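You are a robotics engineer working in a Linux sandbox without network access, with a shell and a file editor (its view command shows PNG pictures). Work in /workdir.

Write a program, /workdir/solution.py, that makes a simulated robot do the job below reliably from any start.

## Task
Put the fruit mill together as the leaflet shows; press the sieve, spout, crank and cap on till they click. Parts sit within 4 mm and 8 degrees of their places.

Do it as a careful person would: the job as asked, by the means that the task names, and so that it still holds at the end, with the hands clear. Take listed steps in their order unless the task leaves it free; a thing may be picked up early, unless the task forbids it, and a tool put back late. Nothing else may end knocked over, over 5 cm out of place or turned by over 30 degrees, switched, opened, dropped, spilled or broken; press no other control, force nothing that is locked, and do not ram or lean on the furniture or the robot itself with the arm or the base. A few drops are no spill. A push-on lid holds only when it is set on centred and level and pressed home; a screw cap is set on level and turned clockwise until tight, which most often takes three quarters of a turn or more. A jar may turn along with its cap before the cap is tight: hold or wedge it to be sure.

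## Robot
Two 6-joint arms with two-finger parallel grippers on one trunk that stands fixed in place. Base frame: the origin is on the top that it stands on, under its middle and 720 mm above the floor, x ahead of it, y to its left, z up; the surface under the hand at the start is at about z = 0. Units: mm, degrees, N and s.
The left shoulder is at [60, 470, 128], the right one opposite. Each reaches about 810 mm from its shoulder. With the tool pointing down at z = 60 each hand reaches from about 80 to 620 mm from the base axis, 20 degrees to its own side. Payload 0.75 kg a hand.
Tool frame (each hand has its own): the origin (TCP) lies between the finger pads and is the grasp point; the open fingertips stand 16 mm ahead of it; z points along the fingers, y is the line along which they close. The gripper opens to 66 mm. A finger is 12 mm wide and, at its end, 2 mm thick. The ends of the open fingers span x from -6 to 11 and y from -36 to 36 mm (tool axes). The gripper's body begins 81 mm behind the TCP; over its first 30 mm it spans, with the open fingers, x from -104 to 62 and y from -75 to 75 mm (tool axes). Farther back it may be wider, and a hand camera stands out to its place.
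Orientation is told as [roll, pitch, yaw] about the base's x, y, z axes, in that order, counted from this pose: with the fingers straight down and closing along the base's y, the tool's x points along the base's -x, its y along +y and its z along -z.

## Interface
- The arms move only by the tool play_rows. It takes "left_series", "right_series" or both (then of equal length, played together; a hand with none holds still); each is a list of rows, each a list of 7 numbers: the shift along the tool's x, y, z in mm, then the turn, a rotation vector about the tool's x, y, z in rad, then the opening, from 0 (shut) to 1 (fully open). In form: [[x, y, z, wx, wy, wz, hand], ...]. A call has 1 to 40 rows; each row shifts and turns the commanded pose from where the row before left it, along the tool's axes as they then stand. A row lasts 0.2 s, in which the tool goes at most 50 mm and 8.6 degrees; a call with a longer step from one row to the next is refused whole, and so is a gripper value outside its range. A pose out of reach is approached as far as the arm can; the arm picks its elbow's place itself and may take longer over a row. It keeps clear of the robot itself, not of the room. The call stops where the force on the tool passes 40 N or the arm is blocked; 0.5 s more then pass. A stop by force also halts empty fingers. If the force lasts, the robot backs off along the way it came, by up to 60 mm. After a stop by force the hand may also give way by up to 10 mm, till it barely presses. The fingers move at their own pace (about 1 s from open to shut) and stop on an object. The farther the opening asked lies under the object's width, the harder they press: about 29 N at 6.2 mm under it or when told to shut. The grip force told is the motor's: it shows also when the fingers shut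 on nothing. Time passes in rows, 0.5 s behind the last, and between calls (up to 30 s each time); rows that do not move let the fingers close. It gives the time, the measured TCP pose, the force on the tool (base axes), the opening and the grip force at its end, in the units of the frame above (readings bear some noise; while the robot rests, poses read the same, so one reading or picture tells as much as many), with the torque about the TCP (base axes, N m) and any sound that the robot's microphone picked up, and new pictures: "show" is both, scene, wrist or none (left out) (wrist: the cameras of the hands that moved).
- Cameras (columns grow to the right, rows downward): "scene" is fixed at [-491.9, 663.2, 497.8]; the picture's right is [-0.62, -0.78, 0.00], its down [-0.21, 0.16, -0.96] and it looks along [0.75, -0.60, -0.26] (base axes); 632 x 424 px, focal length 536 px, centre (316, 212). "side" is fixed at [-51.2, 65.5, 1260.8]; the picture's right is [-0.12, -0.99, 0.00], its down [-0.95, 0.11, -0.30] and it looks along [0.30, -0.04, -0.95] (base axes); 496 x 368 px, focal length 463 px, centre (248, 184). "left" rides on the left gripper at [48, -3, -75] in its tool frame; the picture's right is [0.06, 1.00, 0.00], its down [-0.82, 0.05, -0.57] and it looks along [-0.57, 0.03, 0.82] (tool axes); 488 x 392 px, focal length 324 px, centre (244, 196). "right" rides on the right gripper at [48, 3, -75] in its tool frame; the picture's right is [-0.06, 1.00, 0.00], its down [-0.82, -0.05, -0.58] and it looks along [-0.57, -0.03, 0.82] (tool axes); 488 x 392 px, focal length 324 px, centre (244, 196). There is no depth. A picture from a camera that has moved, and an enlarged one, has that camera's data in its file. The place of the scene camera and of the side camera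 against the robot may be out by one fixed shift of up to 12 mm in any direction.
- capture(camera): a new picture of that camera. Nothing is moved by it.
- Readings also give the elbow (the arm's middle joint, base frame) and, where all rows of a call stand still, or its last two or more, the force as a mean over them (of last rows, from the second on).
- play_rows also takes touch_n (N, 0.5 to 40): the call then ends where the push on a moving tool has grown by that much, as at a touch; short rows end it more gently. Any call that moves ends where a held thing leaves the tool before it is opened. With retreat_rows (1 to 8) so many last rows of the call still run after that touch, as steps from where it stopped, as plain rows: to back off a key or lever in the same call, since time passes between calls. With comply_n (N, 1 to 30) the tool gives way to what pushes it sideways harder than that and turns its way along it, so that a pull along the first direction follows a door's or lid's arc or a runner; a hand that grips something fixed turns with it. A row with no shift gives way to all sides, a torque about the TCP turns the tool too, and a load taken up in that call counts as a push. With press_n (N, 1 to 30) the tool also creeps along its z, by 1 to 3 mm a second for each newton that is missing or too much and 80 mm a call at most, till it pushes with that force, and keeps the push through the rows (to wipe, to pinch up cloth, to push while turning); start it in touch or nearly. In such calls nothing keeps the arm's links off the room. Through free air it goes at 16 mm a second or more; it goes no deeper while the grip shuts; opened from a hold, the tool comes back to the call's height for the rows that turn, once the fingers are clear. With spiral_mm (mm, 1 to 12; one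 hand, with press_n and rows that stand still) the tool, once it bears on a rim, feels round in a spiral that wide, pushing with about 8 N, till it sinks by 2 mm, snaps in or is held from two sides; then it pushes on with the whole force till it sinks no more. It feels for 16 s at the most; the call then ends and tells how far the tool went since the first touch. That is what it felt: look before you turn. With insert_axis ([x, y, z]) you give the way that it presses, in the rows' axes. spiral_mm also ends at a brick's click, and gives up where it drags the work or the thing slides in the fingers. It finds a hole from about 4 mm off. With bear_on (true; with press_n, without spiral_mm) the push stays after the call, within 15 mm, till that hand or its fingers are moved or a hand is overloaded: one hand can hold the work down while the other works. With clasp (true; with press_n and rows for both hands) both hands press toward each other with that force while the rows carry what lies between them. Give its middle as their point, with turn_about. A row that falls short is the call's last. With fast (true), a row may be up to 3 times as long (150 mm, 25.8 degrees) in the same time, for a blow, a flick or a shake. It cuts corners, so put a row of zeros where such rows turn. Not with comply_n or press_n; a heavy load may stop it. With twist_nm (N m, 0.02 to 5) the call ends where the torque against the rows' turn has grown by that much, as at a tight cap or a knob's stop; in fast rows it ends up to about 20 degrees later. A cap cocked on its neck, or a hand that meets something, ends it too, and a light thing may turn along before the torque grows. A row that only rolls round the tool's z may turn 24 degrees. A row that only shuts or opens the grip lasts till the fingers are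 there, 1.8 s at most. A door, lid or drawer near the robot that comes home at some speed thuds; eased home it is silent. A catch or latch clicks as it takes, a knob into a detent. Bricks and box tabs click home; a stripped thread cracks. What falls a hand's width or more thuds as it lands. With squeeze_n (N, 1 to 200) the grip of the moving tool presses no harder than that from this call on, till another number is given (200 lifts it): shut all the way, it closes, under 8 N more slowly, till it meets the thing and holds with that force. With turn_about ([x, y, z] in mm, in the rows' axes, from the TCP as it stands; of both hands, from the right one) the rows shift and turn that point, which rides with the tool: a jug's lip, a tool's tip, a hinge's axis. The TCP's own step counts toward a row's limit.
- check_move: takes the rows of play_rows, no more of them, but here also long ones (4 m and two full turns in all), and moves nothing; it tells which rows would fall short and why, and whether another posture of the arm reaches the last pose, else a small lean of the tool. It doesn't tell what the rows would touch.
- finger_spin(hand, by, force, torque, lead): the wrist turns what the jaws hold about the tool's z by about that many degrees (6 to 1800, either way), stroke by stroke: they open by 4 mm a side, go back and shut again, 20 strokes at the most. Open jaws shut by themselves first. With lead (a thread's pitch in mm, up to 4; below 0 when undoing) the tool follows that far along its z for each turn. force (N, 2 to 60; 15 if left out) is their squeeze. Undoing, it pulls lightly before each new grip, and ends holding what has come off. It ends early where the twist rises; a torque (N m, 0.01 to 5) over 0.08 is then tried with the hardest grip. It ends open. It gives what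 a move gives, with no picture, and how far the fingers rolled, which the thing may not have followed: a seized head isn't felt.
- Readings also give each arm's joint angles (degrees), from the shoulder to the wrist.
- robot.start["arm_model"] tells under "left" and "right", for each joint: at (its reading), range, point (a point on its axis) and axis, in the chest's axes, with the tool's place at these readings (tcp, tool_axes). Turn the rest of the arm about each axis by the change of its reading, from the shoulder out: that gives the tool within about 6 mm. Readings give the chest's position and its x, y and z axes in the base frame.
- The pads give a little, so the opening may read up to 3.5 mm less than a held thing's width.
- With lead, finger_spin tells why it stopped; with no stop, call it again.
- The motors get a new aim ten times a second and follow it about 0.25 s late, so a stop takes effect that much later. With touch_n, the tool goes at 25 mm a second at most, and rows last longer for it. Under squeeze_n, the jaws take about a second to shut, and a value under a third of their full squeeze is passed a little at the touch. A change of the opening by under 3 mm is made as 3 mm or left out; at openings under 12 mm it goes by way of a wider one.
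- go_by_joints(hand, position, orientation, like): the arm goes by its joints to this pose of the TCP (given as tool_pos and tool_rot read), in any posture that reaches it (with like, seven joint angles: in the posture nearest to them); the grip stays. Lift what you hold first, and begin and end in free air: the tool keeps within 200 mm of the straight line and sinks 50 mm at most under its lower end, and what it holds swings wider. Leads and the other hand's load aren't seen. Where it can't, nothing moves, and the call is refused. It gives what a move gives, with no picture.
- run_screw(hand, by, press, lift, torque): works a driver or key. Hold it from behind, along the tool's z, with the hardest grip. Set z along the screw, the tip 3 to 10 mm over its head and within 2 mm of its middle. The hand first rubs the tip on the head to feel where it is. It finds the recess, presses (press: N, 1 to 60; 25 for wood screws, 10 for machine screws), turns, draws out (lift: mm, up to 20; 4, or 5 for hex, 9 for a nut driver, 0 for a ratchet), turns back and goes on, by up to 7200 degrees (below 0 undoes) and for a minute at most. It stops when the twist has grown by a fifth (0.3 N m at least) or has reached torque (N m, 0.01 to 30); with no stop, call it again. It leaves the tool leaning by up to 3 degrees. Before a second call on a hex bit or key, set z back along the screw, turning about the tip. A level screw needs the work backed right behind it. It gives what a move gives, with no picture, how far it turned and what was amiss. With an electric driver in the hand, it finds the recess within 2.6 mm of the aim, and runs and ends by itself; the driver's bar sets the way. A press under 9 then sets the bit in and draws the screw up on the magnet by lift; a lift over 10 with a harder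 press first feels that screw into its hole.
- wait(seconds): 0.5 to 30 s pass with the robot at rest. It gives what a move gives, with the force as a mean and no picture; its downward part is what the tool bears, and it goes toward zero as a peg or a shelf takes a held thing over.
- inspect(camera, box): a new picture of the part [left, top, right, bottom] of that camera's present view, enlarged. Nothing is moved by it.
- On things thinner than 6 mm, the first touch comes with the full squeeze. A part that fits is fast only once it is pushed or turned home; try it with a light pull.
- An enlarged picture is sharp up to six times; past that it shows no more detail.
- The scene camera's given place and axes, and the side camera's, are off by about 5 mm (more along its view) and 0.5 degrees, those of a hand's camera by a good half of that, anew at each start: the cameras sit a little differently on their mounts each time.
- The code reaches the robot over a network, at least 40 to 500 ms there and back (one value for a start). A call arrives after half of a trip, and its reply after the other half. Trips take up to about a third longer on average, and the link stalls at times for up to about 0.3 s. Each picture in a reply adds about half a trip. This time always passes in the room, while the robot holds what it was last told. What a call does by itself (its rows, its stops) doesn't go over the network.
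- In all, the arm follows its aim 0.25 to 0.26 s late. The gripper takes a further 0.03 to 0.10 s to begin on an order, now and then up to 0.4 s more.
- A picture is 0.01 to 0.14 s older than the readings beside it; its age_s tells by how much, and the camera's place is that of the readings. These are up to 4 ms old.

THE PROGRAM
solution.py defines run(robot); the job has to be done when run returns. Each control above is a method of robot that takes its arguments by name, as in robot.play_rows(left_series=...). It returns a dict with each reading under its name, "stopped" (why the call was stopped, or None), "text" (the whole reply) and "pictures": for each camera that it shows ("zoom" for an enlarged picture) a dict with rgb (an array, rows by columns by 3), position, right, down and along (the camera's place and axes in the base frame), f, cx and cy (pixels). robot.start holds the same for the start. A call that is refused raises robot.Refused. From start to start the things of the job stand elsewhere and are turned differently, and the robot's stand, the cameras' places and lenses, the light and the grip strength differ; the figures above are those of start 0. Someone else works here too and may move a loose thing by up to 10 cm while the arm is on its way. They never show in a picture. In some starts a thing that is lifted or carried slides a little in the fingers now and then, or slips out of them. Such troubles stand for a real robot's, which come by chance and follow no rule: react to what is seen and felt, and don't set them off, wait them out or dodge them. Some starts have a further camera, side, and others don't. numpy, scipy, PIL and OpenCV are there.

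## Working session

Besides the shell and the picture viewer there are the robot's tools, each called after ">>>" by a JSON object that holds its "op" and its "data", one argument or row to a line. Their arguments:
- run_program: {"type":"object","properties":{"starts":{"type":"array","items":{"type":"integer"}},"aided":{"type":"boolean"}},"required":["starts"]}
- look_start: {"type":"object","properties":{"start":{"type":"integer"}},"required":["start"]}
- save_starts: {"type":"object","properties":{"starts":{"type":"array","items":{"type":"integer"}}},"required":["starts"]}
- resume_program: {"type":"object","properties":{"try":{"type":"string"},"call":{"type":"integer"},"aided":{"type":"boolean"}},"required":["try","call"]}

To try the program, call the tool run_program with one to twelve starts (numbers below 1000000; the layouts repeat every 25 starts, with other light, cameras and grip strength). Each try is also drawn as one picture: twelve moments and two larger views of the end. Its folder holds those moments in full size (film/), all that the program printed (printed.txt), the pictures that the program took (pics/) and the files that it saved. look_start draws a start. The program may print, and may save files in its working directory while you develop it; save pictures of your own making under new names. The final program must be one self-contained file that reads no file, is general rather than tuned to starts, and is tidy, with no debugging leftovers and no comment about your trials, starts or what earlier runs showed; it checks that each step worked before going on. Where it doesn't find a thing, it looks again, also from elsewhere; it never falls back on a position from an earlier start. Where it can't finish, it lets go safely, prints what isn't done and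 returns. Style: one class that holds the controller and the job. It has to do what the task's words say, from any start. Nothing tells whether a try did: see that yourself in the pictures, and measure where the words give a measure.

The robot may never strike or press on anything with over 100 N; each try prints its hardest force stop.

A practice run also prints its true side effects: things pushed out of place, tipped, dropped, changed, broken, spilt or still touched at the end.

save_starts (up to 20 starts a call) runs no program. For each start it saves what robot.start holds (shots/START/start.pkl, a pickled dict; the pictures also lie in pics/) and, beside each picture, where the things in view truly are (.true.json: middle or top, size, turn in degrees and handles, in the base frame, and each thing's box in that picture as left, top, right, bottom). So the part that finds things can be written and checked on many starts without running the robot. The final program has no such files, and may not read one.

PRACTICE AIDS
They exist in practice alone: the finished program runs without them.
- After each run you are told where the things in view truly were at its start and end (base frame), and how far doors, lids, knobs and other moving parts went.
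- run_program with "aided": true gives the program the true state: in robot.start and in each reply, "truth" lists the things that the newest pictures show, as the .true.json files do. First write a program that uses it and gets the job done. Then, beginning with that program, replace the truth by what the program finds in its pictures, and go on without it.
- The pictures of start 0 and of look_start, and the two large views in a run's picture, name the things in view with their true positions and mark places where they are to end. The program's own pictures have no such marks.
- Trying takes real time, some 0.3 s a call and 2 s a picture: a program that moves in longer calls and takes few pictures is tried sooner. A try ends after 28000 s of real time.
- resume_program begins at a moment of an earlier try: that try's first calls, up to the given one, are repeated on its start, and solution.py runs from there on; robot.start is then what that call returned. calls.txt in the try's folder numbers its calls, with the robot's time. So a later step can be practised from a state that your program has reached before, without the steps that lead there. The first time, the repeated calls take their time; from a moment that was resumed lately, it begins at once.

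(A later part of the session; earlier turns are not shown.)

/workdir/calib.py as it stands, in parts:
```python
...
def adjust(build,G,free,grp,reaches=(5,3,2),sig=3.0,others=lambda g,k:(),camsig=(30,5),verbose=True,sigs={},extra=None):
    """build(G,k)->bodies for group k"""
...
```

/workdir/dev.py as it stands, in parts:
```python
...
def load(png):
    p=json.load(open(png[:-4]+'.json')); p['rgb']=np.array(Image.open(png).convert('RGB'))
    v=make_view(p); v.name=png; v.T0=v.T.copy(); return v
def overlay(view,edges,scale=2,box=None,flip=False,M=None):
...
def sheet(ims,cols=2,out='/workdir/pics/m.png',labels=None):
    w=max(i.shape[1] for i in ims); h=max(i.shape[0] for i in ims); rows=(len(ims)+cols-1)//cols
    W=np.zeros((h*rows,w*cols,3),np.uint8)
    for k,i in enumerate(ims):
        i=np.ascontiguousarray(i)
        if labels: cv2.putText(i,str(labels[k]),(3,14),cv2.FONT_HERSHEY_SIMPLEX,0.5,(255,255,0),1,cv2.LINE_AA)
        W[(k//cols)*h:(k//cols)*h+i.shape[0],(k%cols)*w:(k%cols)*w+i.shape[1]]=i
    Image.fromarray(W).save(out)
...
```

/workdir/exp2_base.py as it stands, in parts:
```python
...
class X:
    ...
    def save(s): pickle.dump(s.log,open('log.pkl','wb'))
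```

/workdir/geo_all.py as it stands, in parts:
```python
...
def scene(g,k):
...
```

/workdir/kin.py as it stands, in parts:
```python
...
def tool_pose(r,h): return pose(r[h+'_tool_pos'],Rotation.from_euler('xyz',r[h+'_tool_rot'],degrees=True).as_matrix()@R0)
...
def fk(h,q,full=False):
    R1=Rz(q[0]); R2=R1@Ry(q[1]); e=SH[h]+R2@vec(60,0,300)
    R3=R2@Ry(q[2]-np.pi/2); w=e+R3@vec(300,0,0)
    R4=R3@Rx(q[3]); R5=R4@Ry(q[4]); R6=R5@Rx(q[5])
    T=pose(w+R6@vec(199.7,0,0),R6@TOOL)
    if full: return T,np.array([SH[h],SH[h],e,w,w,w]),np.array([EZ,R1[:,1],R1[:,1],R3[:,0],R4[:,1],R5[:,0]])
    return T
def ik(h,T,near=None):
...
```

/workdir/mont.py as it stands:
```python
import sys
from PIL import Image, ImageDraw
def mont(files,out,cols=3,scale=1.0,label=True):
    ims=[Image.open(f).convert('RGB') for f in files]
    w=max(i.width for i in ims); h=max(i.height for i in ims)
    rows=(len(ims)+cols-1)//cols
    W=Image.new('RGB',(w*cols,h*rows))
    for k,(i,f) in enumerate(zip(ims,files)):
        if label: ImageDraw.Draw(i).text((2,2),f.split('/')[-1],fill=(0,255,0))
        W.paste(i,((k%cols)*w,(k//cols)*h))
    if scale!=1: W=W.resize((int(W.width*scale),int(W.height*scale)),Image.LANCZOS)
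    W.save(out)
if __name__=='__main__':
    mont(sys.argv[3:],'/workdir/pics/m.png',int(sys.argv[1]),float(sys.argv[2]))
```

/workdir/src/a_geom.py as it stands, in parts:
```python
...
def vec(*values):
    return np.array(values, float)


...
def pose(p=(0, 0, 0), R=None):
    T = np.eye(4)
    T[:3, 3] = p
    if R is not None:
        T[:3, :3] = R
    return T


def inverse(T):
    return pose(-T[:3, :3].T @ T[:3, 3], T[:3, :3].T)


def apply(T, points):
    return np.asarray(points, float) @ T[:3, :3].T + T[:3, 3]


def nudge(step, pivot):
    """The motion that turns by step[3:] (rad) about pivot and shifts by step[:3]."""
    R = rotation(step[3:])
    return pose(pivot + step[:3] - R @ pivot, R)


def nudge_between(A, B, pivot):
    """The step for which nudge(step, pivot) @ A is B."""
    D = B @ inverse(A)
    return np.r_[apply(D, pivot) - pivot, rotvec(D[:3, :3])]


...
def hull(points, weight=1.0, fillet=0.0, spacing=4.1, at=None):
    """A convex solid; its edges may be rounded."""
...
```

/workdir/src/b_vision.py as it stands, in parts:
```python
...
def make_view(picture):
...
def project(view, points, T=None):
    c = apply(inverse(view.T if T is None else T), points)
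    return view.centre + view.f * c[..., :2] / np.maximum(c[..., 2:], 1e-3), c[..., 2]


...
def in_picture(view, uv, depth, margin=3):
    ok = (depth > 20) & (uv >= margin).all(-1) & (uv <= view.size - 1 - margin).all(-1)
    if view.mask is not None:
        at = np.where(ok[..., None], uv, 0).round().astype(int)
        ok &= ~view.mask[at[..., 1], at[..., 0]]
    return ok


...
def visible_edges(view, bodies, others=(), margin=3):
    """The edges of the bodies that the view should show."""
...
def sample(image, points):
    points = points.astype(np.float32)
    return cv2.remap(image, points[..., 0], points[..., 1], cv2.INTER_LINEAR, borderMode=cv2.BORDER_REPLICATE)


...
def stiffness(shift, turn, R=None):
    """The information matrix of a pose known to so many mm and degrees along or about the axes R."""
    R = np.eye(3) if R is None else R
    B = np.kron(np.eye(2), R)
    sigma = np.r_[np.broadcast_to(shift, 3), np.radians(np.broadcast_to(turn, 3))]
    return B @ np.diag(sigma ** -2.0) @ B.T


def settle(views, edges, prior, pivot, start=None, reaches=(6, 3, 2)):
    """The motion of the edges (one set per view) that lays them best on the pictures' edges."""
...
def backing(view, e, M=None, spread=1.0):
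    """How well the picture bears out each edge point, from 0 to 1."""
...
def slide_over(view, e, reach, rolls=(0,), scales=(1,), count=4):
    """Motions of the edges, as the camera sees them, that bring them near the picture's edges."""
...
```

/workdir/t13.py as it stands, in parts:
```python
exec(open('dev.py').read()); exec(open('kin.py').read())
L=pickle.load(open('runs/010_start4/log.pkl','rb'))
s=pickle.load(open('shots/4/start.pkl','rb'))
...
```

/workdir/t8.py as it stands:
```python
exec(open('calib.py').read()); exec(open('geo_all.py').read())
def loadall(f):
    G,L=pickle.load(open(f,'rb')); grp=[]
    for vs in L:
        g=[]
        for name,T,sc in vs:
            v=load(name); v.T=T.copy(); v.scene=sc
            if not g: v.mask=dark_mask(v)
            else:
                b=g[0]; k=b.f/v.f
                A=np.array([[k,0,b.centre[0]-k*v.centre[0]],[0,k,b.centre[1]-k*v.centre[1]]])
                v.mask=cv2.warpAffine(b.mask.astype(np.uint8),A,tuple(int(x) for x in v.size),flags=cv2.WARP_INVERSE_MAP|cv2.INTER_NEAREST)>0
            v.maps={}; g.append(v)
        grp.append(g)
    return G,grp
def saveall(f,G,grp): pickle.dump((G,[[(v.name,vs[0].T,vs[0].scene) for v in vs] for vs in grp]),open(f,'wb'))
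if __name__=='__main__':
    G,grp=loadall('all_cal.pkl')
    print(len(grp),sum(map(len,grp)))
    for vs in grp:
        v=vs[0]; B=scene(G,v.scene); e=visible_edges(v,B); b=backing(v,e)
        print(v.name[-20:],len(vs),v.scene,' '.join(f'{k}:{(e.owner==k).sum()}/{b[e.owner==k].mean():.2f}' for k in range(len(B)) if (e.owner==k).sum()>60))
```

View /workdir/pics/m.png

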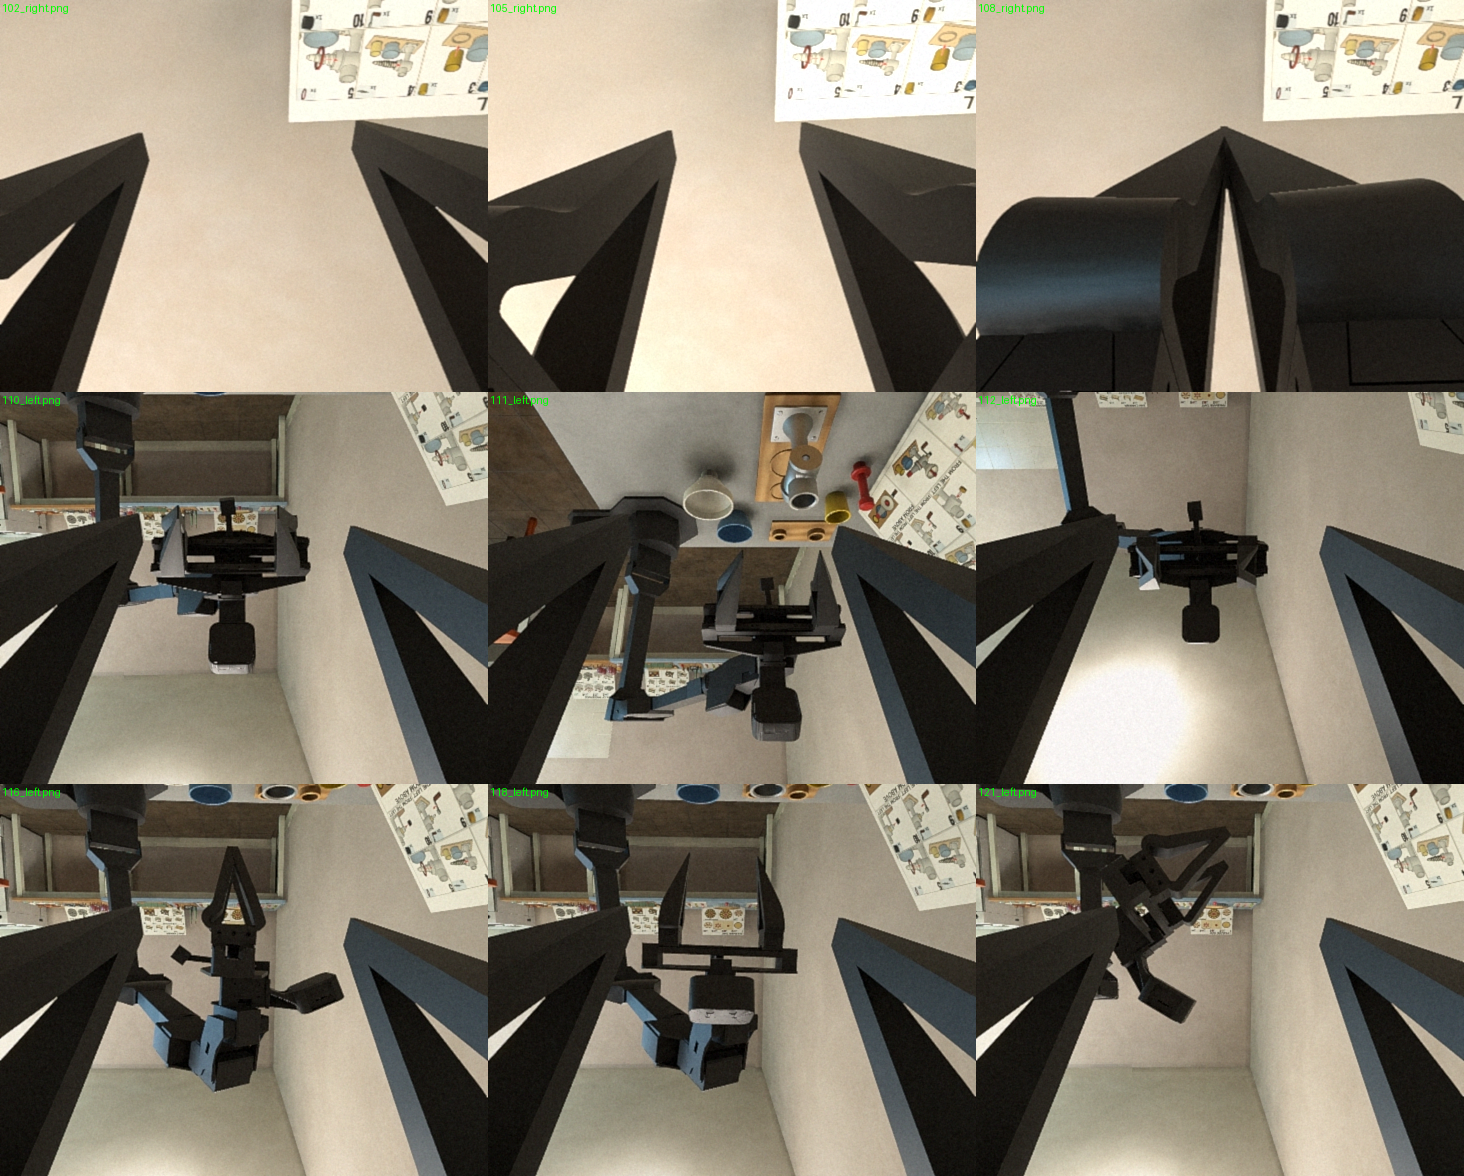

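```bash
cd /workdir && cat > t14.py <<'EOF'
exec(open('dev.py').read()); exec(open('kin.py').read())
L=pickle.load(open('runs/010_start4/log.pkl','rb'))
XL=np.array([[0.0587, -0.8166, -0.5742, 47.7133], [0.9983, 0.0482, 0.0335, -2.7634], [0.0003, -0.5752, 0.818, -75.8412], [0.0, 0.0, 0.0, 1.0]])
off={'right':np.radians([0.65,0.39,-0.38,-1.94,0.01,1.11]),'left':np.radians([0.84,-0.99,0.63,-2.87,-1.46,3.93])}
eyeL=np.r_[2.79,-2.69,-1.61,np.radians([0.14,0.04,0.03])]
ims=[]
for l,n,plane in zip(L[-3:-1],(116,118),('y','x')):
    r=l['r']; v=load(f'runs/010_start4/pics/{n}_left.png')
    v.T=fk('left',ik('left',tool_pose(r,'left'))+off['left'])@nudge(eyeL,XL[:3,3])@XL
    T=fk('right',ik('right',tool_pose(r,'right'))+off['right'])
    # rectify on tool plane
    S=3; a,z=np.meshgrid(np.arange(-130*S,130*S)/S,np.arange(-230*S,30*S)/S)
    P=np.stack([a,0*a,z],-1) if plane=='y' else np.stack([0*a,a,z],-1)
    uv,_=project(v,apply(T,P)); im=sample(v.rgb,uv); im=(255*(im/255.)**0.55).astype(np.uint8)
    for g in range(-120,130,20): cv2.line(im,((g+130)*S,0),((g+130)*S,im.shape[0]),(0,200,0) if g else (255,0,0),1); cv2.putText(im,str(g),((g+130)*S,12),0,0.4,(255,255,0))
    for g in range(-220,30,20): cv2.line(im,(0,(g+230)*S),(im.shape[1],(g+230)*S),(0,200,0) if g else (255,0,0),1); cv2.putText(im,str(g),(0,(g+230)*S),0,0.4,(255,255,0))
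    ims.append(im); print(apply(inverse(T),v.T[:3,3]))
sheet(ims,2)
EOF
python3 t14.py
```

```text
[  3.65 330.38 -75.16]
[-328.67    6.77  -76.76]
```

View /workdir/pics/m.png

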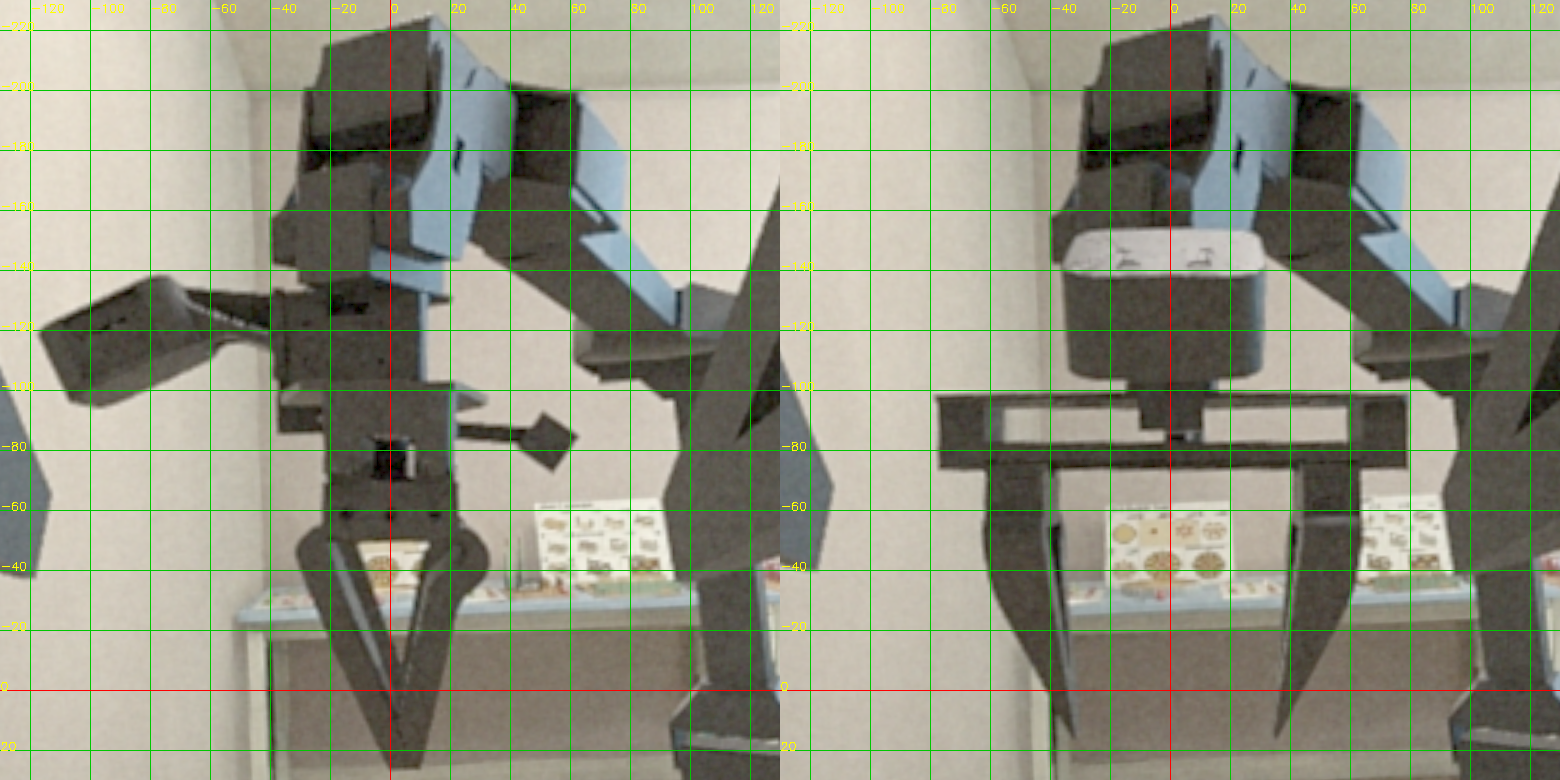

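```bash
cd /workdir && cat > t15.py <<'EOF'
exec(open('calib.py').read()); exec(open('kin.py').read())
L=pickle.load(open('runs/010_start4/log.pkl','rb'))
XS={'left':np.array([[0.0587, -0.8166, -0.5742, 47.7133], [0.9983, 0.0482, 0.0335, -2.7634], [0.0003, -0.5752, 0.818, -75.8412], [0.0, 0.0, 0.0, 1.0]])}
GF=dict(xa=-0.5,xb=8.5,t=0.8,xc=-20,xd=19,yi=3.3,yo=23,y0=0.3,zt=16)
def fingers(g,gap):
    g=Bag(**g)
    return [hull([(x,s*(gap/2+y),z) for xs,ys,z in(((g.xa,g.xb),(g.y0,g.y0+g.t),g.zt),((g.xc,g.xd),(g.yi,g.yo),-28)) for x in xs for y in ys],spacing=1.13) for s in(1,-1)]
grp=[]
for k in range(25):
    s=pickle.load(open(f'shots/{k}/start.pkl','rb'))
    for h in('left','right'):
        v=make_view(s['pictures'][h]); v.T=inverse(tool_pose(s,h))@v.T; v.T0=v.T.copy(); v.gap=s[h+'_finger_gap']; v.scene=v.gap; v.name=f'{k}{h}'
        grp.append([v])
def build(g,k): return [(fingers(g,grp[k][0].gap),np.eye(4))]
for k,vs in enumerate(grp):
    v=vs[0]; B=build(GF,k); e=visible_edges(v,B); best=None
    for A,Bm in slide_over(v,e,30,(0,),(0.95,1,1.05)):
        D=A@Bm; D=pose(apply(D,vec(4,0,16))-vec(4,0,16))
        M,_=settle([v],[e],stiffness(4,0.3),v.T[:3,3],D,(8,5,3))
        sc=backing(v,e,M,1.5).mean()
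        if best is None or sc>best[0]: best=(sc,M)
    v.T=inverse(best[1])@v.T
G=adjust(build,GF,['xa','xb','t','xc','xd','yi','yo'],grp,(8,5,3,2),sig=2,camsig=(10,0.02))
d=np.array([nudge_between(vs[0].T0,vs[0].T,vs[0].T0[:3,3]) for vs in grp]); print(d.mean(0),d.std(0)); print(np.median(d,0))
print(np.array([backing(vs[0],visible_edges(vs[0],build(G,k))).mean() for k,vs in enumerate(grp)]))
pickle.dump(G,open('finger.pkl','wb'))
ims=[overlay(vs[0],visible_edges(vs[0],build(G,k)),1.5,(0,80,488,392)) for k,vs in enumerate(grp) if k in(0,9)]
for n,l in zip((102,103,105,106,107,108),[l for l in L if l['tag']=='grip']):
    v=load(f'runs/010_start4/pics/{n}_right.png'); v.T=grp[9][0].T; gap=l['r']['right_finger_gap']; print(gap)
    if n in(106,108): ims.append(overlay(v,visible_edges(v,[(fingers(G,gap),np.eye(4))]),1.5,(0,80,488,392)))
sheet(ims,2)
EOF
python3 t15.py
```

```text
reach 8 support 0.411 max step 1.6121375146002295
reach 5 support 0.486 max step 1.2241415395670396
reach 3 support 0.466 max step 0.07385421622878692
reach 2 support 0.431 max step 0.13201784955218998
xa=-1.30(±0.8), xb=8.72(±0.8), t=1.64, xc=-17.78(±0.8), xd=17.37(±0.8), yi=5.14, yo=22.80
[ 0.92 -0.37 -0.03  0.   -0.01 -0.  ] [2.42 1.55 3.2  0.   0.   0.  ]
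[ 1.06 -0.25  0.   -0.   -0.01 -0.  ]
[0.46 0.39 0.42 0.51 0.47 0.44 0.47 0.52 0.4  0.48 0.47 0.49 0.43 0.5  0.45 0.49 0.49 0.2  0.51 0.49 0.48 0.49 0.46 0.47 0.47 0.42 0.5  0.43 0.19 0.45 0.46 0.48 0.45 0.52 0.44 0.51 0.49 0.44 0.5
 0.5  0.46 0.44 0.43 0.49 0.41 0.51 0.48 0.45 0.4  0.42]
66.0
53.0
40.0
26.0
13.0
0.0
```

View /workdir/pics/m.png

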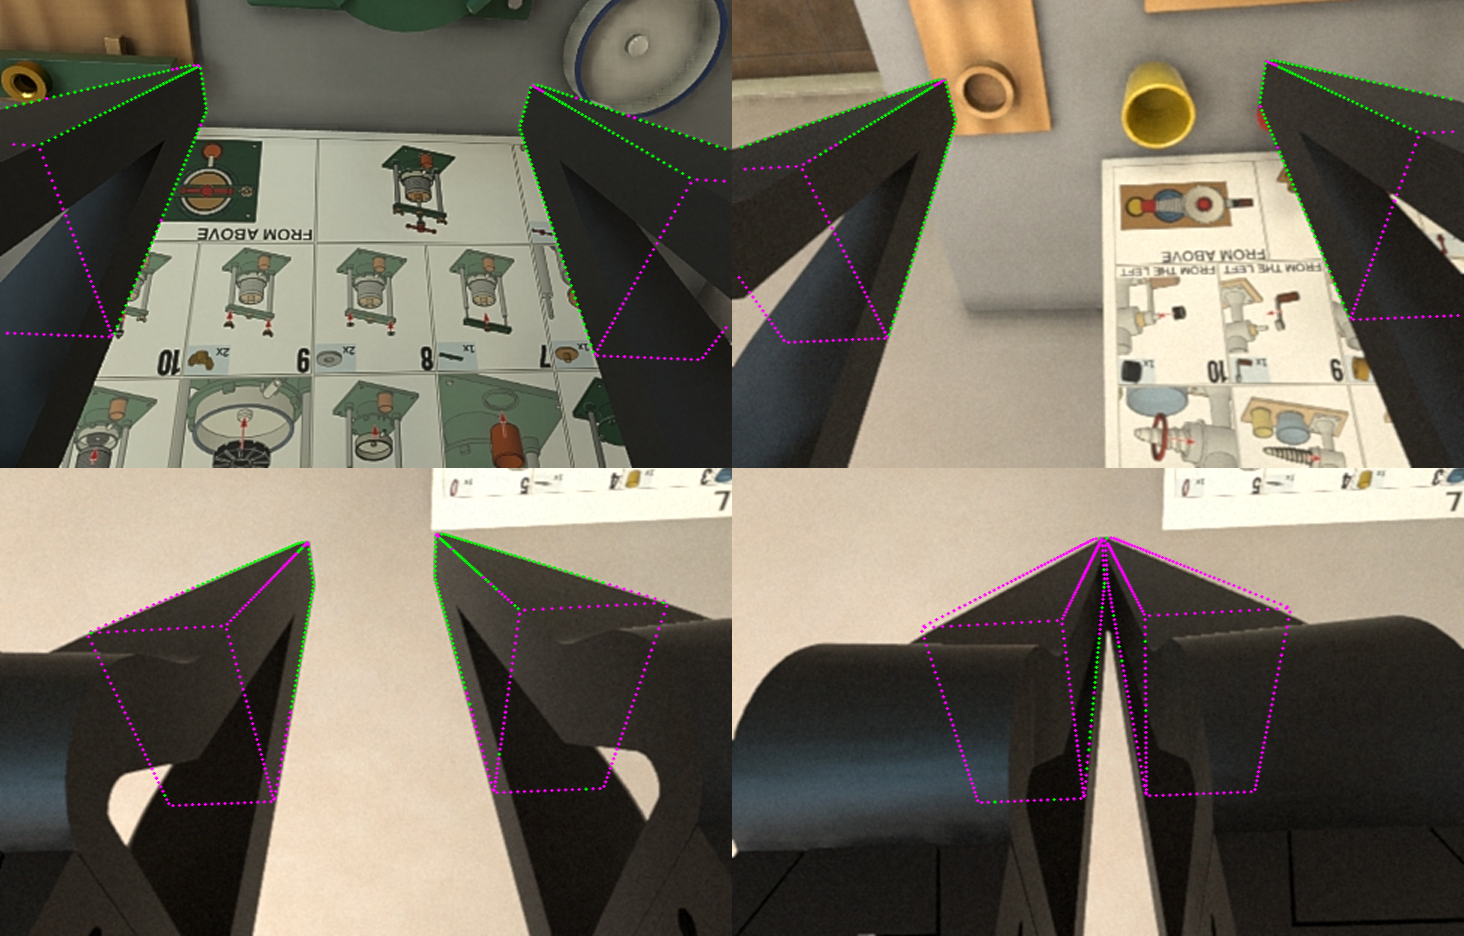

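```bash
cd /workdir && cat > t16.py <<'EOF'
import sys; src=open('t8.py').read().split("if __name__")[0]; exec(src)
G,grp=loadall('all_cal2.pkl')
truth=dict(bowlx=256,bowly=-447,cupx=472,cupy=-374,hopperx=206,hoppery=-304,pusherx=490,pushery=-277,holderx=425,holdery=-505)
# shrink about the rack
c=vec(355.57,1.61,0); k=0.9945
for vs in grp:
    cc=c if vs[0].scene==4 else vec(354,-180,0)
    T=vs[0].T.copy(); T[:3,3]=cc+(T[:3,3]-cc)*k
    for v in vs: v.T=T.copy()
for p in G:
    if p not in('myaw','a_pitch','a_ph'): G[p]*=k
G['mx']=355.7; G['my']=-177.5
G.update(truth); G.update(a_y=-127.5,v_y=-47.5,p_y=-47.5,s_y=42.5,c_y=27.5,q_y=107.5,a_z=40,v_z=40,p_z=40,s_z=40,c_z=40,q_z=40,k_z=40,o_2i=12.7,o_1i=15.5,o_2o=16.5,o_1o=19.6)
fixed=set(truth)|{'a_z','v_z','p_z','s_z','c_z','q_z','k_z','a_y','v_y','p_y','s_y','c_y','q_y','b_i1'}
free=[p for p in G if p not in fixed]
print(len(free))
G=adjust(scene,G,free,grp,(5,4,3,2),sig=1.5,sigs=dict(a_pitch=0.05))
saveall('all_cal3.pkl',G,grp)
EOF
nohup python3 t16.py > t16.out 2>&1 &
cat > t17.py <<'EOF'
import json,glob,numpy as np
from collections import defaultdict
for k in range(25):
    th=defaultdict(list)
    for kk in (k,k+25):
        for f in glob.glob(f'shots/{kk}/pics/*.true.json'):
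            for t in json.load(open(f))['things']:
                c=tuple(t['centre'])
                if not any(np.allclose(c,o['centre'],atol=3) for o in th[t['name']]): th[t['name']].append(t)
    def s(n,full=False): return '/'.join(f"{t['centre'][0]:.0f},{t['centre'][1]:.0f}"+(f",{t['yaw']:.0f}" if full else '')+(f" T{t['tilt']}" if t['tilt'] and not full else '') for t in th.get(n,[]))
    print(k,'hold',s('hopper holder'),'spin',s('spindle'),'rack',s('drying rack',1),'leaf',s('leaflet',1),'| bowl',s('pulp bowl'),'cup',s('peel cup'),'hop',s('hopper'),'push',s('pusher'))
    if k in(0,4):
        for n,ts in th.items():
            for t in ts: print('    ',n,t['centre'],t['size'],t['yaw'])
EOF
python3 t17.py
```

```text
0 hold  spin 335,207 rack  leaf 634,502,-90 | bowl 463,-277 cup 222,-488 hop 584,-547 push 186,-245
     pulp bowl [463.0, -277.0, 24.0] [84.0, 82.0, 48.0] 107.0
     peel cup [222.0, -488.0, 26.0] [52.0, 51.0, 52.0] -63.0
     auger [173.0, -11.0, 40.0] [32.0, 32.0, 188.0] -88.0
     mill seal [332.0, 85.0, 40.0] [54.0, 54.0, 6.0] -5.0
     brass collar [324.0, 29.0, 40.0] [23.0, 23.0, 12.0] -117.0
     hopper [584.0, -547.0, 37.0] [92.0, 92.0, 74.0] -8.0
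     pusher [186.0, -245.0, 49.0] [35.0, 35.0, 98.0] 77.0
     cone sieve [246.0, 49.0, 40.0] [54.0, 54.0, 88.0] 96.0
     peel spout [259.0, -51.0, 40.0] [31.0, 31.0, 36.0] 96.0
     crank [386.0, -38.0, 41.0] [86.0, 21.0, 62.0] 8.0
     crank cap [402.0, 49.0, 40.0] [21.0, 21.0, 18.0] 101.0
     leaflet [634.0, 502.0, 133.0] [420.0, 193.0, 265.0] -90.0
     press handle [415.0, 312.0, 17.0] [104.0, 25.0, 18.0] -90.0
     drain disc [330.0, 322.0, 13.0] [59.0, 59.0, 10.0] -90.0
     washer [245.0, 332.0, 19.0] [23.0, 23.0, 3.0] -90.0
     washer [245.0, 267.0, 19.0] [23.0, 23.0, 3.0] -90.0
     cross beam [490.0, 272.0, 31.0] [184.0, 28.0, 26.0] -90.0
     spindle [335.0, 207.0, 65.0] [27.0, 27.0, 113.0] -90.0
     press basket [295.0, 687.0, 38.0] [86.0, 86.0, 75.0] -90.0
1 hold  spin 335,257 rack  leaf 633,552,-90 | bowl 266,-413 cup 225,-215 hop 431,-201 push 176,-283
2 hold 425,-505 spin 335,207 rack  leaf 634,502,-90 | bowl 239,-186 cup 260,-396 hop 524,-532 push 181,-358
3 hold 416,-501 spin 335,207 rack 344,25,-88 leaf 620,-196,-88 | bowl 134,-261 cup 249,-198 hop 414,-481 push 457,-374
4 hold 425,-505 spin  rack  leaf 634,502,-90 | bowl 256,-447 cup 472,-374 hop 206,-304 push 490,-277
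     pulp bowl [256.0, -447.0, 24.0] [84.0, 82.0, 48.0] 40.0
     peel cup [472.0, -374.0, 26.0] [52.0, 51.0, 52.0] -40.0
     auger [228.0, 12.0, 40.0] [32.0, 32.0, 188.0] -100.0
     mill seal [404.0, 73.0, 40.0] [54.0, 54.0, 6.0] -17.0
     brass collar [385.0, 19.0, 40.0] [23.0, 23.0, 12.0] -129.0
     hopper [206.0, -304.0, 37.0] [92.0, 92.0, 74.0] -111.0
     pusher [490.0, -277.0, 49.0] [35.0, 35.0, 98.0] 127.0
     cone sieve [312.0, 56.0, 40.0] [54.0, 54.0, 88.0] 84.0
     peel spout [304.0, -45.0, 40.0] [31.0, 31.0, 36.0] 84.0
     crank [431.0, -59.0, 41.0] [86.0, 21.0, 62.0] -4.0
     crank cap [465.0, 23.0, 40.0] [21.0, 21.0, 18.0] 89.0
     leaflet [634.0, 502.0, 133.0] [420.0, 193.0, 265.0] -90.0
     press handle [415.0, 312.0, 17.0] [104.0, 25.0, 18.0] -90.0
     hopper holder [425.0, -505.0, 11.0] [90.0, 160.0, 22.0] -90.0
     drain disc [330.0, 322.0, 13.0] [59.0, 59.0, 10.0] -90.0
     washer [245.0, 332.0, 19.0] [23.0, 23.0, 3.0] -90.0
5 hold 425,-555 spin 335,157 rack  leaf  | bowl 233,-454 cup 217,-299 hop 440,-417 push 117,-349
6 hold 375,-455 spin 285,257 rack  leaf 583,552,-90 | bowl 406,-321 cup 59,-235 hop 167,-273 push 219,-395
7 hold 375,-455 spin 285,257 rack 228,77,-83 leaf 583,552,-90 | bowl 220,-389 cup 7,-245 hop 387,-207 push 192,-218
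8 hold 375,-455 spin 285,257 rack 243,71,-87 leaf 557,-168,-91 | bowl 161,-105 cup 365,-363 hop 403,-251 T61 push 186,-303
9 hold 425,-505 spin  rack  leaf 634,502,-90 | bowl 233,-467 cup 230,-308 hop 475,-291 T62 push 451,-434
10 hold 425,-455 spin 335,257 rack 354,46,-88 leaf  | bowl 206,-398 cup 196,-149 hop 395,-381 T55 push 430,-236
11 hold 375,-455 spin 285,257 rack 294,83,-91 leaf  | bowl 404,-349 cup 404,-210 hop 211,-405 push 169,-240
12 hold  spin 285,257 rack 221,66,-88 leaf 568,-169,-90/583,552,-90 | bowl 393,-213 cup 186,-151 hop 450,-463 T61 push 15,-269
13 hold  spin 285,257 rack 305,75,-94 leaf  | bowl 127,-192 cup 210,-341 hop 396,-346 push 438,-116
14 hold  spin 285,257 rack  leaf 584,552,-90 | bowl 414,-315 cup 213,-438 hop 219,-347 T62 push 543,-403
15 hold  spin 335,257 rack 364,101,-90 leaf  | bowl 113,-228 cup 168,-103 hop 305,-310 push 487,-203 T94
16 hold  spin 335,207 rack  leaf  | bowl 226,-429 cup 201,-155 hop 404,-344 push 124,-306
17 hold 375,-455 spin 285,257 rack 259,79,-88 leaf  | bowl 130,-162 cup 429,-174 hop 139,-325 push 430,-365
18 hold  spin  rack  leaf 589,-305,-88 | bowl 152,-276 cup 270,-323 hop 230,-578 push 346,-449
19 hold 428,-514 spin 335,207 rack  leaf  | bowl 228,-455 cup 212,-168 hop 451,-407 T62 push 341,-265
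20 hold 375,-455 spin 285,257 rack 300,74,-100 leaf  | bowl 159,-222 cup 397,-213 hop 493,-452 push 136,-322
21 hold  spin 335,207 rack  leaf  | bowl 222,-405 cup 219,-216 hop 576,-560 T61 push 453,-381
22 hold 337,-537 spin  rack  leaf  | bowl 222,-335 cup 218,-223 hop 413,-517 push 470,-374
23 hold 375,-555 spin  rack  leaf 584,452,-90 | bowl 394,-444 cup 157,-269 hop 569,-552 push 231,-368
24 hold  spin 285,257 rack  leaf 583,552,-90 | bowl 404,-281 cup 75,-322 hop 316,-436 push 187,-171
```

```bash
cd /workdir && python3 mont.py 3 1.0 shots/2/pics/000_side.png shots/15/pics/000_side.png shots/18/pics/000_side.png shots/2/pics/000_scene.png shots/15/pics/000_scene.png shots/18/pics/000_scene.png && python3 -c "
from PIL import Image
i=Image.open('pics/m.png'); i.resize((int(i.width*.85),int(i.height*.85)),Image.LANCZOS).save('pics/m.png')"
```

```text
(no output)
```

View /workdir/pics/m.png

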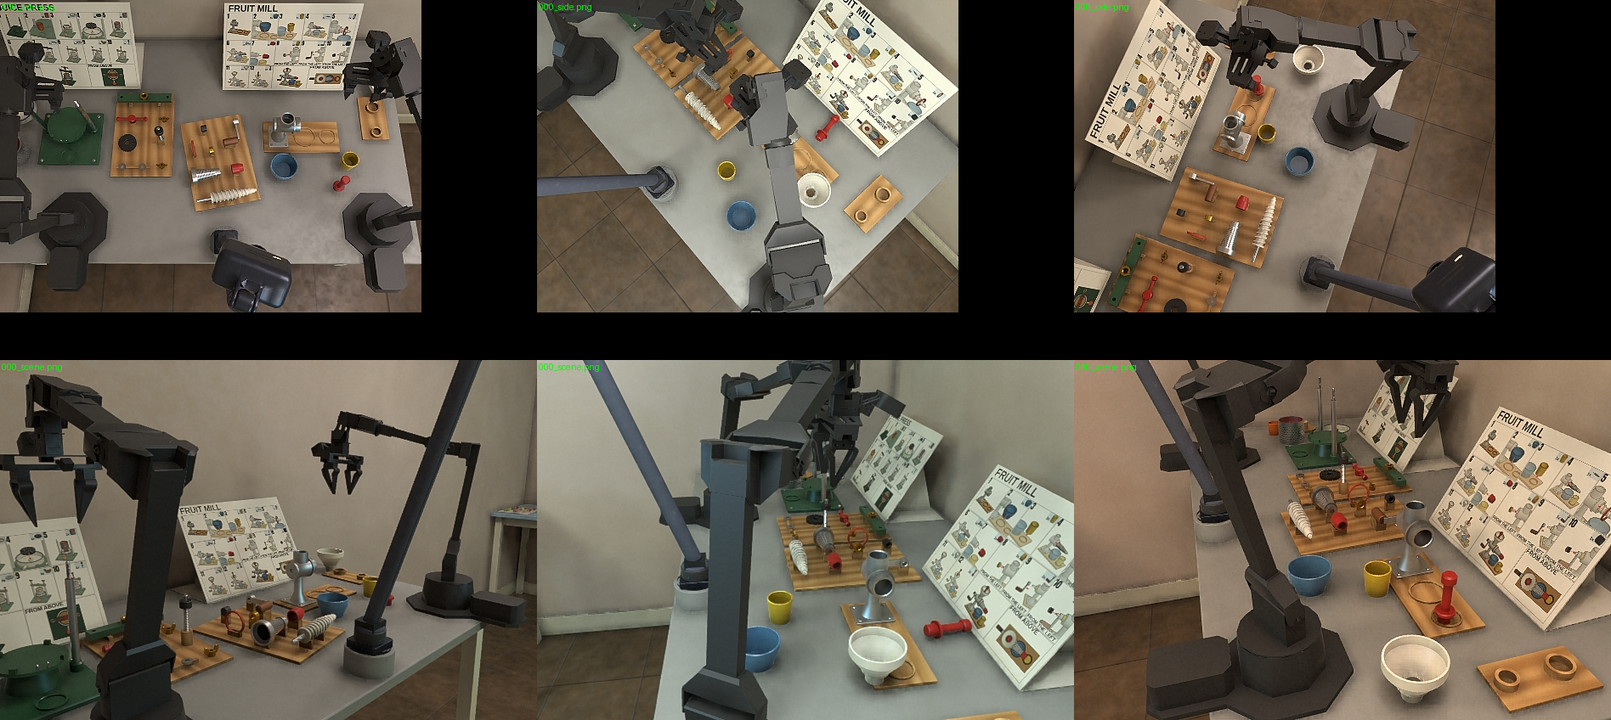

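```bash
cd /workdir && sleep 200; cat t16.out
```

```text
(no output)
```

```bash
cd /workdir && cat > t18.py <<'EOF'
exec(open('dev.py').read())
import matplotlib
EOF
python3 t18.py 2>&1 | tail -1; cat > t18.py <<'EOF'
exec(open('dev.py').read())
from collections import defaultdict
S=defaultdict(list); refs=[]
gx,gy=np.mgrid[0:520:12,-600:100:12]; GP=np.c_[gx.ravel(),gy.ravel(),0*gx.ravel()].astype(float)
for k in range(40):
    s=pickle.load(open(f'shots/{k}/start.pkl','rb'))
    for cam in('side','scene'):
        v=make_view(s['pictures'][cam]); th=json.load(open(f'shots/{k}/pics/000_{cam}.true.json'))['things']
        uv,d=project(v,GP); ok=in_picture(v,uv,d)
        if ok.sum()<200: continue
        c=np.log(sample(v.smooth,uv[ok][None])[0]+8); c=c[c[:,1]>np.log(60)]
        ref=np.median(c,0)
        for i in range(3):
            w=np.exp(-((c[:,0]-c[:,1]-ref[0]+ref[1])**2+(c[:,2]-c[:,1]-ref[2]+ref[1])**2)/0.1**2); ref=w@c/w.sum()
        refs.append(np.r_[ref[1],ref[0]-ref[1],ref[2]-ref[1]])
        for t in th:
            p=np.array(t['centre'])
            if t['name']=='hopper holder': p=p*vec(1,1,0)+vec(0,0,8)
            uv,d=project(v,p[None])
            if not in_picture(v,uv,d)[0]: continue
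            c=np.log(sample(v.smooth,uv[None])[0,0]+8)-ref
            S[t['name']].append([c[1],c[0]-c[1],c[2]-c[1]])
refs=np.array(refs); print('ref',np.percentile(refs,[0,10,50,90,100],axis=0).T)
for n,x in S.items():
    x=np.array(x)
    if len(x)>12: print(n.ljust(14),len(x),*[np.percentile(x[:,i],[10,30,50,70,90]) for i in range(3)])
EOF
python3 t18.py
```

```text
ModuleNotFoundError: No module named 'matplotlib'
ref [[ 4.57  4.71  4.81  4.91  5.04]
 [-0.06 -0.01  0.03  0.1   0.15]
 [-0.19 -0.15 -0.1  -0.05 -0.02]]
pulp bowl      80 [-0.81 -0.52 -0.41 -0.26 -0.1 ] [-0.41 -0.3  -0.26 -0.19 -0.1 ] [0.13 0.2  0.23 0.25 0.31]
peel cup       80 [-0.93 -0.6  -0.38 -0.16  0.12] [0.09 0.13 0.16 0.18 0.22] [-1.21 -1.02 -0.91 -0.58 -0.21]
auger          80 [0.08 0.23 0.32 0.38 0.48] [-0.02 -0.    0.01  0.02  0.03] [-0.06 -0.05 -0.04 -0.03 -0.01]
mill seal      80 [-0.7  -0.55 -0.42 -0.3  -0.11] [0.16 0.26 0.33 0.54 0.65] [-0.41 -0.38 -0.34 -0.29 -0.15]
brass collar   80 [-0.63 -0.47 -0.24 -0.11  0.06] [0.12 0.23 0.27 0.3  0.39] [-1.01 -0.89 -0.72 -0.58 -0.39]
hopper         80 [-0.88 -0.3   0.01  0.19  0.43] [-0.01  0.    0.01  0.02  0.05] [-0.1  -0.06 -0.05 -0.03 -0.  ]
pusher         80 [-1.24 -1.02 -0.86 -0.51 -0.13] [0.09 0.59 0.75 0.91 1.09] [-0.16 -0.08 -0.05 -0.02  0.04]
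cone sieve     80 [-0.27 -0.12  0.02  0.19  0.56] [-0.05 -0.01  0.01  0.03  0.05] [-0.03 -0.    0.02  0.04  0.07]
peel spout     80 [-0.9  -0.76 -0.62 -0.56 -0.37] [0.69 0.81 0.89 0.98 1.13] [-0.17 -0.08 -0.04 -0.01  0.04]
crank          80 [-0.7  -0.4  -0.32 -0.25 -0.15] [0.03 0.14 0.23 0.24 0.27] [-0.42 -0.37 -0.35 -0.18 -0.01]
crank cap      80 [-1.03 -0.88 -0.78 -0.54 -0.14] [-0.03  0.    0.04  0.11  0.2 ] [-0.26 -0.09 -0.03  0.    0.06]
leaflet        33 [-1.05  0.26  0.32  0.42  0.55] [-0.04 -0.02 -0.02 -0.01 -0.  ] [-0.05 -0.04 -0.03 -0.02 -0.  ]
press handle   42 [-1.13 -0.97 -0.9  -0.69 -0.48] [0.28 0.64 0.88 1.06 1.17] [-0.32 -0.2  -0.15 -0.11 -0.  ]
drain disc     43 [-1.22 -1.1  -0.98 -0.92 -0.77] [-0.06  0.01  0.04  0.13  0.19] [-0.23 -0.14 -0.04  0.02  0.04]
washer         37 [-0.97 -0.39 -0.29 -0.21 -0.09] [-0.02  0.09  0.13  0.15  0.22] [-0.29 -0.18 -0.15 -0.1   0.  ]
cross beam     19 [-1.18 -0.88 -0.69 -0.59 -0.22] [-0.02  0.14  0.16  0.25  0.33] [-0.92 -0.74 -0.68 -0.37 -0.05]
spindle        55 [-1.04 -0.76 -0.41 -0.15  0.14] [-0.07 -0.02 -0.    0.03  0.15] [-0.16 -0.04  0.    0.03  0.05]
hopper holder  36 [-0.81 -0.08  0.04  0.1   0.18] [0.03 0.2  0.22 0.24 0.26] [-0.39 -0.37 -0.35 -0.29 -0.02]
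drying rack    28 [-0.24 -0.12 -0.06 -0.04  0.07] [0.09 0.22 0.23 0.25 0.26] [-0.39 -0.38 -0.36 -0.31 -0.06]
wing nut       43 [-1.01 -0.76 -0.6  -0.47 -0.23] [0.02 0.24 0.28 0.32 0.38] [-0.89 -0.69 -0.62 -0.35 -0.  ]
```

```bash
cd /workdir && for i in $(seq 50); do if pgrep -f t16.py >/dev/null; then sleep 10; fi; done; cat t16.out
```

```text
207
reach 5 support 0.434 max step 2.8147976860788275
reach 4 support 0.41 max step 1.3757822583874026
reach 3 support 0.375 max step 1.1623401520887793
reach 2 support 0.321 max step 2.7334242867502527
kx=105.00, ky=152.45, kh=7.32, a_x=-46.06, a_s=-49.19, a_sr=4.92, a_dr=16.70, a_d=5.15, a_c0=12.61, a_k=74.24(±0.9), a_c1=4.99, a_t=137.53(±0.2), a_ph=11.36, a_pitch=12.09, a_h0=14.85, a_h1=4.72, a_b=1.98, a_hk=70.86(±0.6), v_x=-95.38, v_r=27.91, v_l=13.80, v_i=24.97, v_d=10.66, v_ii=17.65, v_c0=21.48, v_c1=13.10, v_f0=72.83, v_f1=76.04, v_fr=15.89, v_n=12.48, v_t=88.40, v_h=5.08, p_x=31.90, p_r=15.63, p_k=21.92, p_t=36.00, p_tr=11.73, p_ti=9.13, p_i=13.04, s_x=-78.08, s_r=27.79, s_i=24.29, s_l=5.92, c_x=-26.19, c_r=11.66, c_i=6.43, c_l=12.24, q_x=-38.89, q_r=10.58, q_i=5.29, q_l=17.75, q_c=1.90, k_x=71.22, k_y=112.41, k_r=11.06, k_i=5.39, k_l=14.07, k_b0=1.05, k_b1=6.99, k_bw=6.75, k_bl=66.65(±0.3), k_hx=65.22, k_hr=10.79, k_h0=-48.30, k_h1=1.64, k_hc=3.03, bx0=-47.83, bx1=202.12, bw=55.80, bh=7.15, px=32.85, py=40.00, ph=13.11, sx=24.01, sy=30.98, sr=4.08, sh=13.78, cr0=23.76, cr1=12.56, cz1=39.19(±0.3), ring1=88.09, r1o=35.31, r1i=31.94, ring2=165.15, r2o=27.33, r2i=24.05, rh=11.01, az=104.92, br=22.90, b0=-28.20, b1=-23.07(±1.5), hole=5.30, f0=30.73, f1=34.93, fr=27.79, sp=22.90, m=52.02, mi=17.09, mc=18.78, ix=8.06, ir=20.95, ii=16.30, ic=16.55, iz=152.00, b_r0=28.75(±0.2), b_r1=40.79(±0.2), b_z1=30.02(±0.7), b_r=41.97, b_h=48.41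, b_i=38.71, b_i0=27.10, b_f=4.23(±0.3), u_r0=20.77, u_r=26.04, u_h=51.09, u_i=22.69, u_i0=19.43(±0.7), u_f=2.80(±1.2), h_r0=15.36, h_z0=20.41(±0.2), h_r1=20.97(±0.3), h_z1=20.70(±0.3), h_r=47.21, h_z2=58.11, h_h=74.43, h_i=43.59, h_iz=58.48(±0.2), h_i1=12.28(±0.2), h_iz1=24.16(±0.4), h_i0=12.46(±0.2), w_r0=10.61, w_z0=20.20(±1.5), w_r1=17.36(±0.2), w_z1=23.54(±1.0), w_r2=17.65, w_z2=23.07, w_s=7.17, w_z3=78.78(±0.3), w_r=12.31, w_z4=82.46(±0.2), w_z5=94.08, w_h=97.36, w_t=9.40, o_x=44.73, o_y=79.48, o_1=35.54, o_2=-41.34(±0.3), o_1o=22.00, o_1i=16.32, o_2o=15.84(±0.2), o_2i=12.73(±0.3), o_h=21.40, b_r2=31.37(±0.6), b_z2=9.74(±1.4), mx=355.19, my=-178.00, myaw=-89.98, cr_a1_0=-42.27(±0.2), cr_a1_1=-33.52(±0.4), cr_a1_2=-127.54, cr_a1_3=15.29, cr_a1_4=31.66(±0.7), cr_a2_0=12.97(±0.3), cr_a2_1=20.81(±0.3), cr_a2_2=-127.47, cr_a2_3=15.29, cr_a2_4=31.77(±0.7), cr_v1_0=-93.48(±0.2), cr_v1_1=-84.75(±0.3), cr_v1_2=-47.50, cr_v1_3=19.42, cr_v1_4=16.88(±0.4), cr_v2_0=-18.09, cr_v2_1=-10.34, cr_v2_2=-47.54, cr_v2_3=13.44, cr_v2_4=33.32(±0.3), cr_p_0=35.96, cr_p_1=53.56(±0.3), cr_p_2=-47.57, cr_p_3=14.90, cr_p_4=29.73(±0.2), cr_c_0=-24.98, cr_c_1=-15.38, cr_c_2=27.45, cr_c_3=13.02, cr_c_4=34.22(±0.2), cr_q_0=-34.89, cr_q_1=-25.14, cr_q_2=107.53, cr_q_3=12.10, cr_q_4=33.89(±0.3), cr_k1_0=73.25(±0.2), cr_k1_1=82.79(±0.2), cr_k1_2=112.29, cr_k1_3=12.18, cr_k1_4=33.84(±0.6), cr_k2_0=27.11, cr_k2_1=62.95(±0.2), cr_k2_2=47.42, cr_k2_3=12.11, cr_k2_4=34.10(±0.2), cr_s_0=-81.00, cr_s_1=-70.76, cr_s_2=42.79, cr_s_3=18.90, cr_s_4=18.16
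```

```bash
cd /workdir && cat > t19.py <<'EOF'
src=open('t8.py').read().split("if __name__")[0]; exec(src)
G,grp=loadall('all_cal3.pkl')
B=scene(G,4)
# leaflet fit in start 4: centre (634,-210), yaw -90
GLf=dict(x0=-96,x1=55,h=260,w=210,z0=2)
def leaf(g,k):
    g=Bag(**g); return [([hull([(x+dx,y,z) for x,z in((g.x0,g.z0),(g.x1,g.h)) for y in(-g.w,g.w) for dx in(0,1.5)],spacing=7.3)],pose((634,-210,0)))]
sel=[vs[:1] for vs in grp if vs[0].scene==4 and len(visible_edges(vs[0],leaf(GLf,0)).P)>50]
print(len(sel))
g=adjust(leaf,GLf,list(GLf),sel,(25,12,6,3),sig=30,camsig=(0.01,0.001),others=lambda g,k:B)
pick=lambda *ns:[vs for n in ns for vs in grp if os.path.basename(vs[0].name)[:3]==n]
ims=[overlay(vs[-1],visible_edges(vs[-1],B),1.5) for vs in pick('003','039','068','151')]+[overlay(vs[0],visible_edges(vs[0],leaf(g,0),B),1.5) for vs in sorted(sel,key=lambda vs:-len(visible_edges(vs[0],leaf(g,0)).P))[:2]]
sheet(ims,2)
EOF
python3 t19.py
```

```text
25
reach 25 support 0.75 max step 5.139870571272179
reach 12 support 0.739 max step 0.5296920542053254
reach 6 support 0.713 max step 0.022273495535299847
reach 3 support 0.644 max step 0.05107440316514071
x0=-96.75, x1=54.43(±0.5), h=265.00(±0.5), w=210.69, z0=4.77
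```

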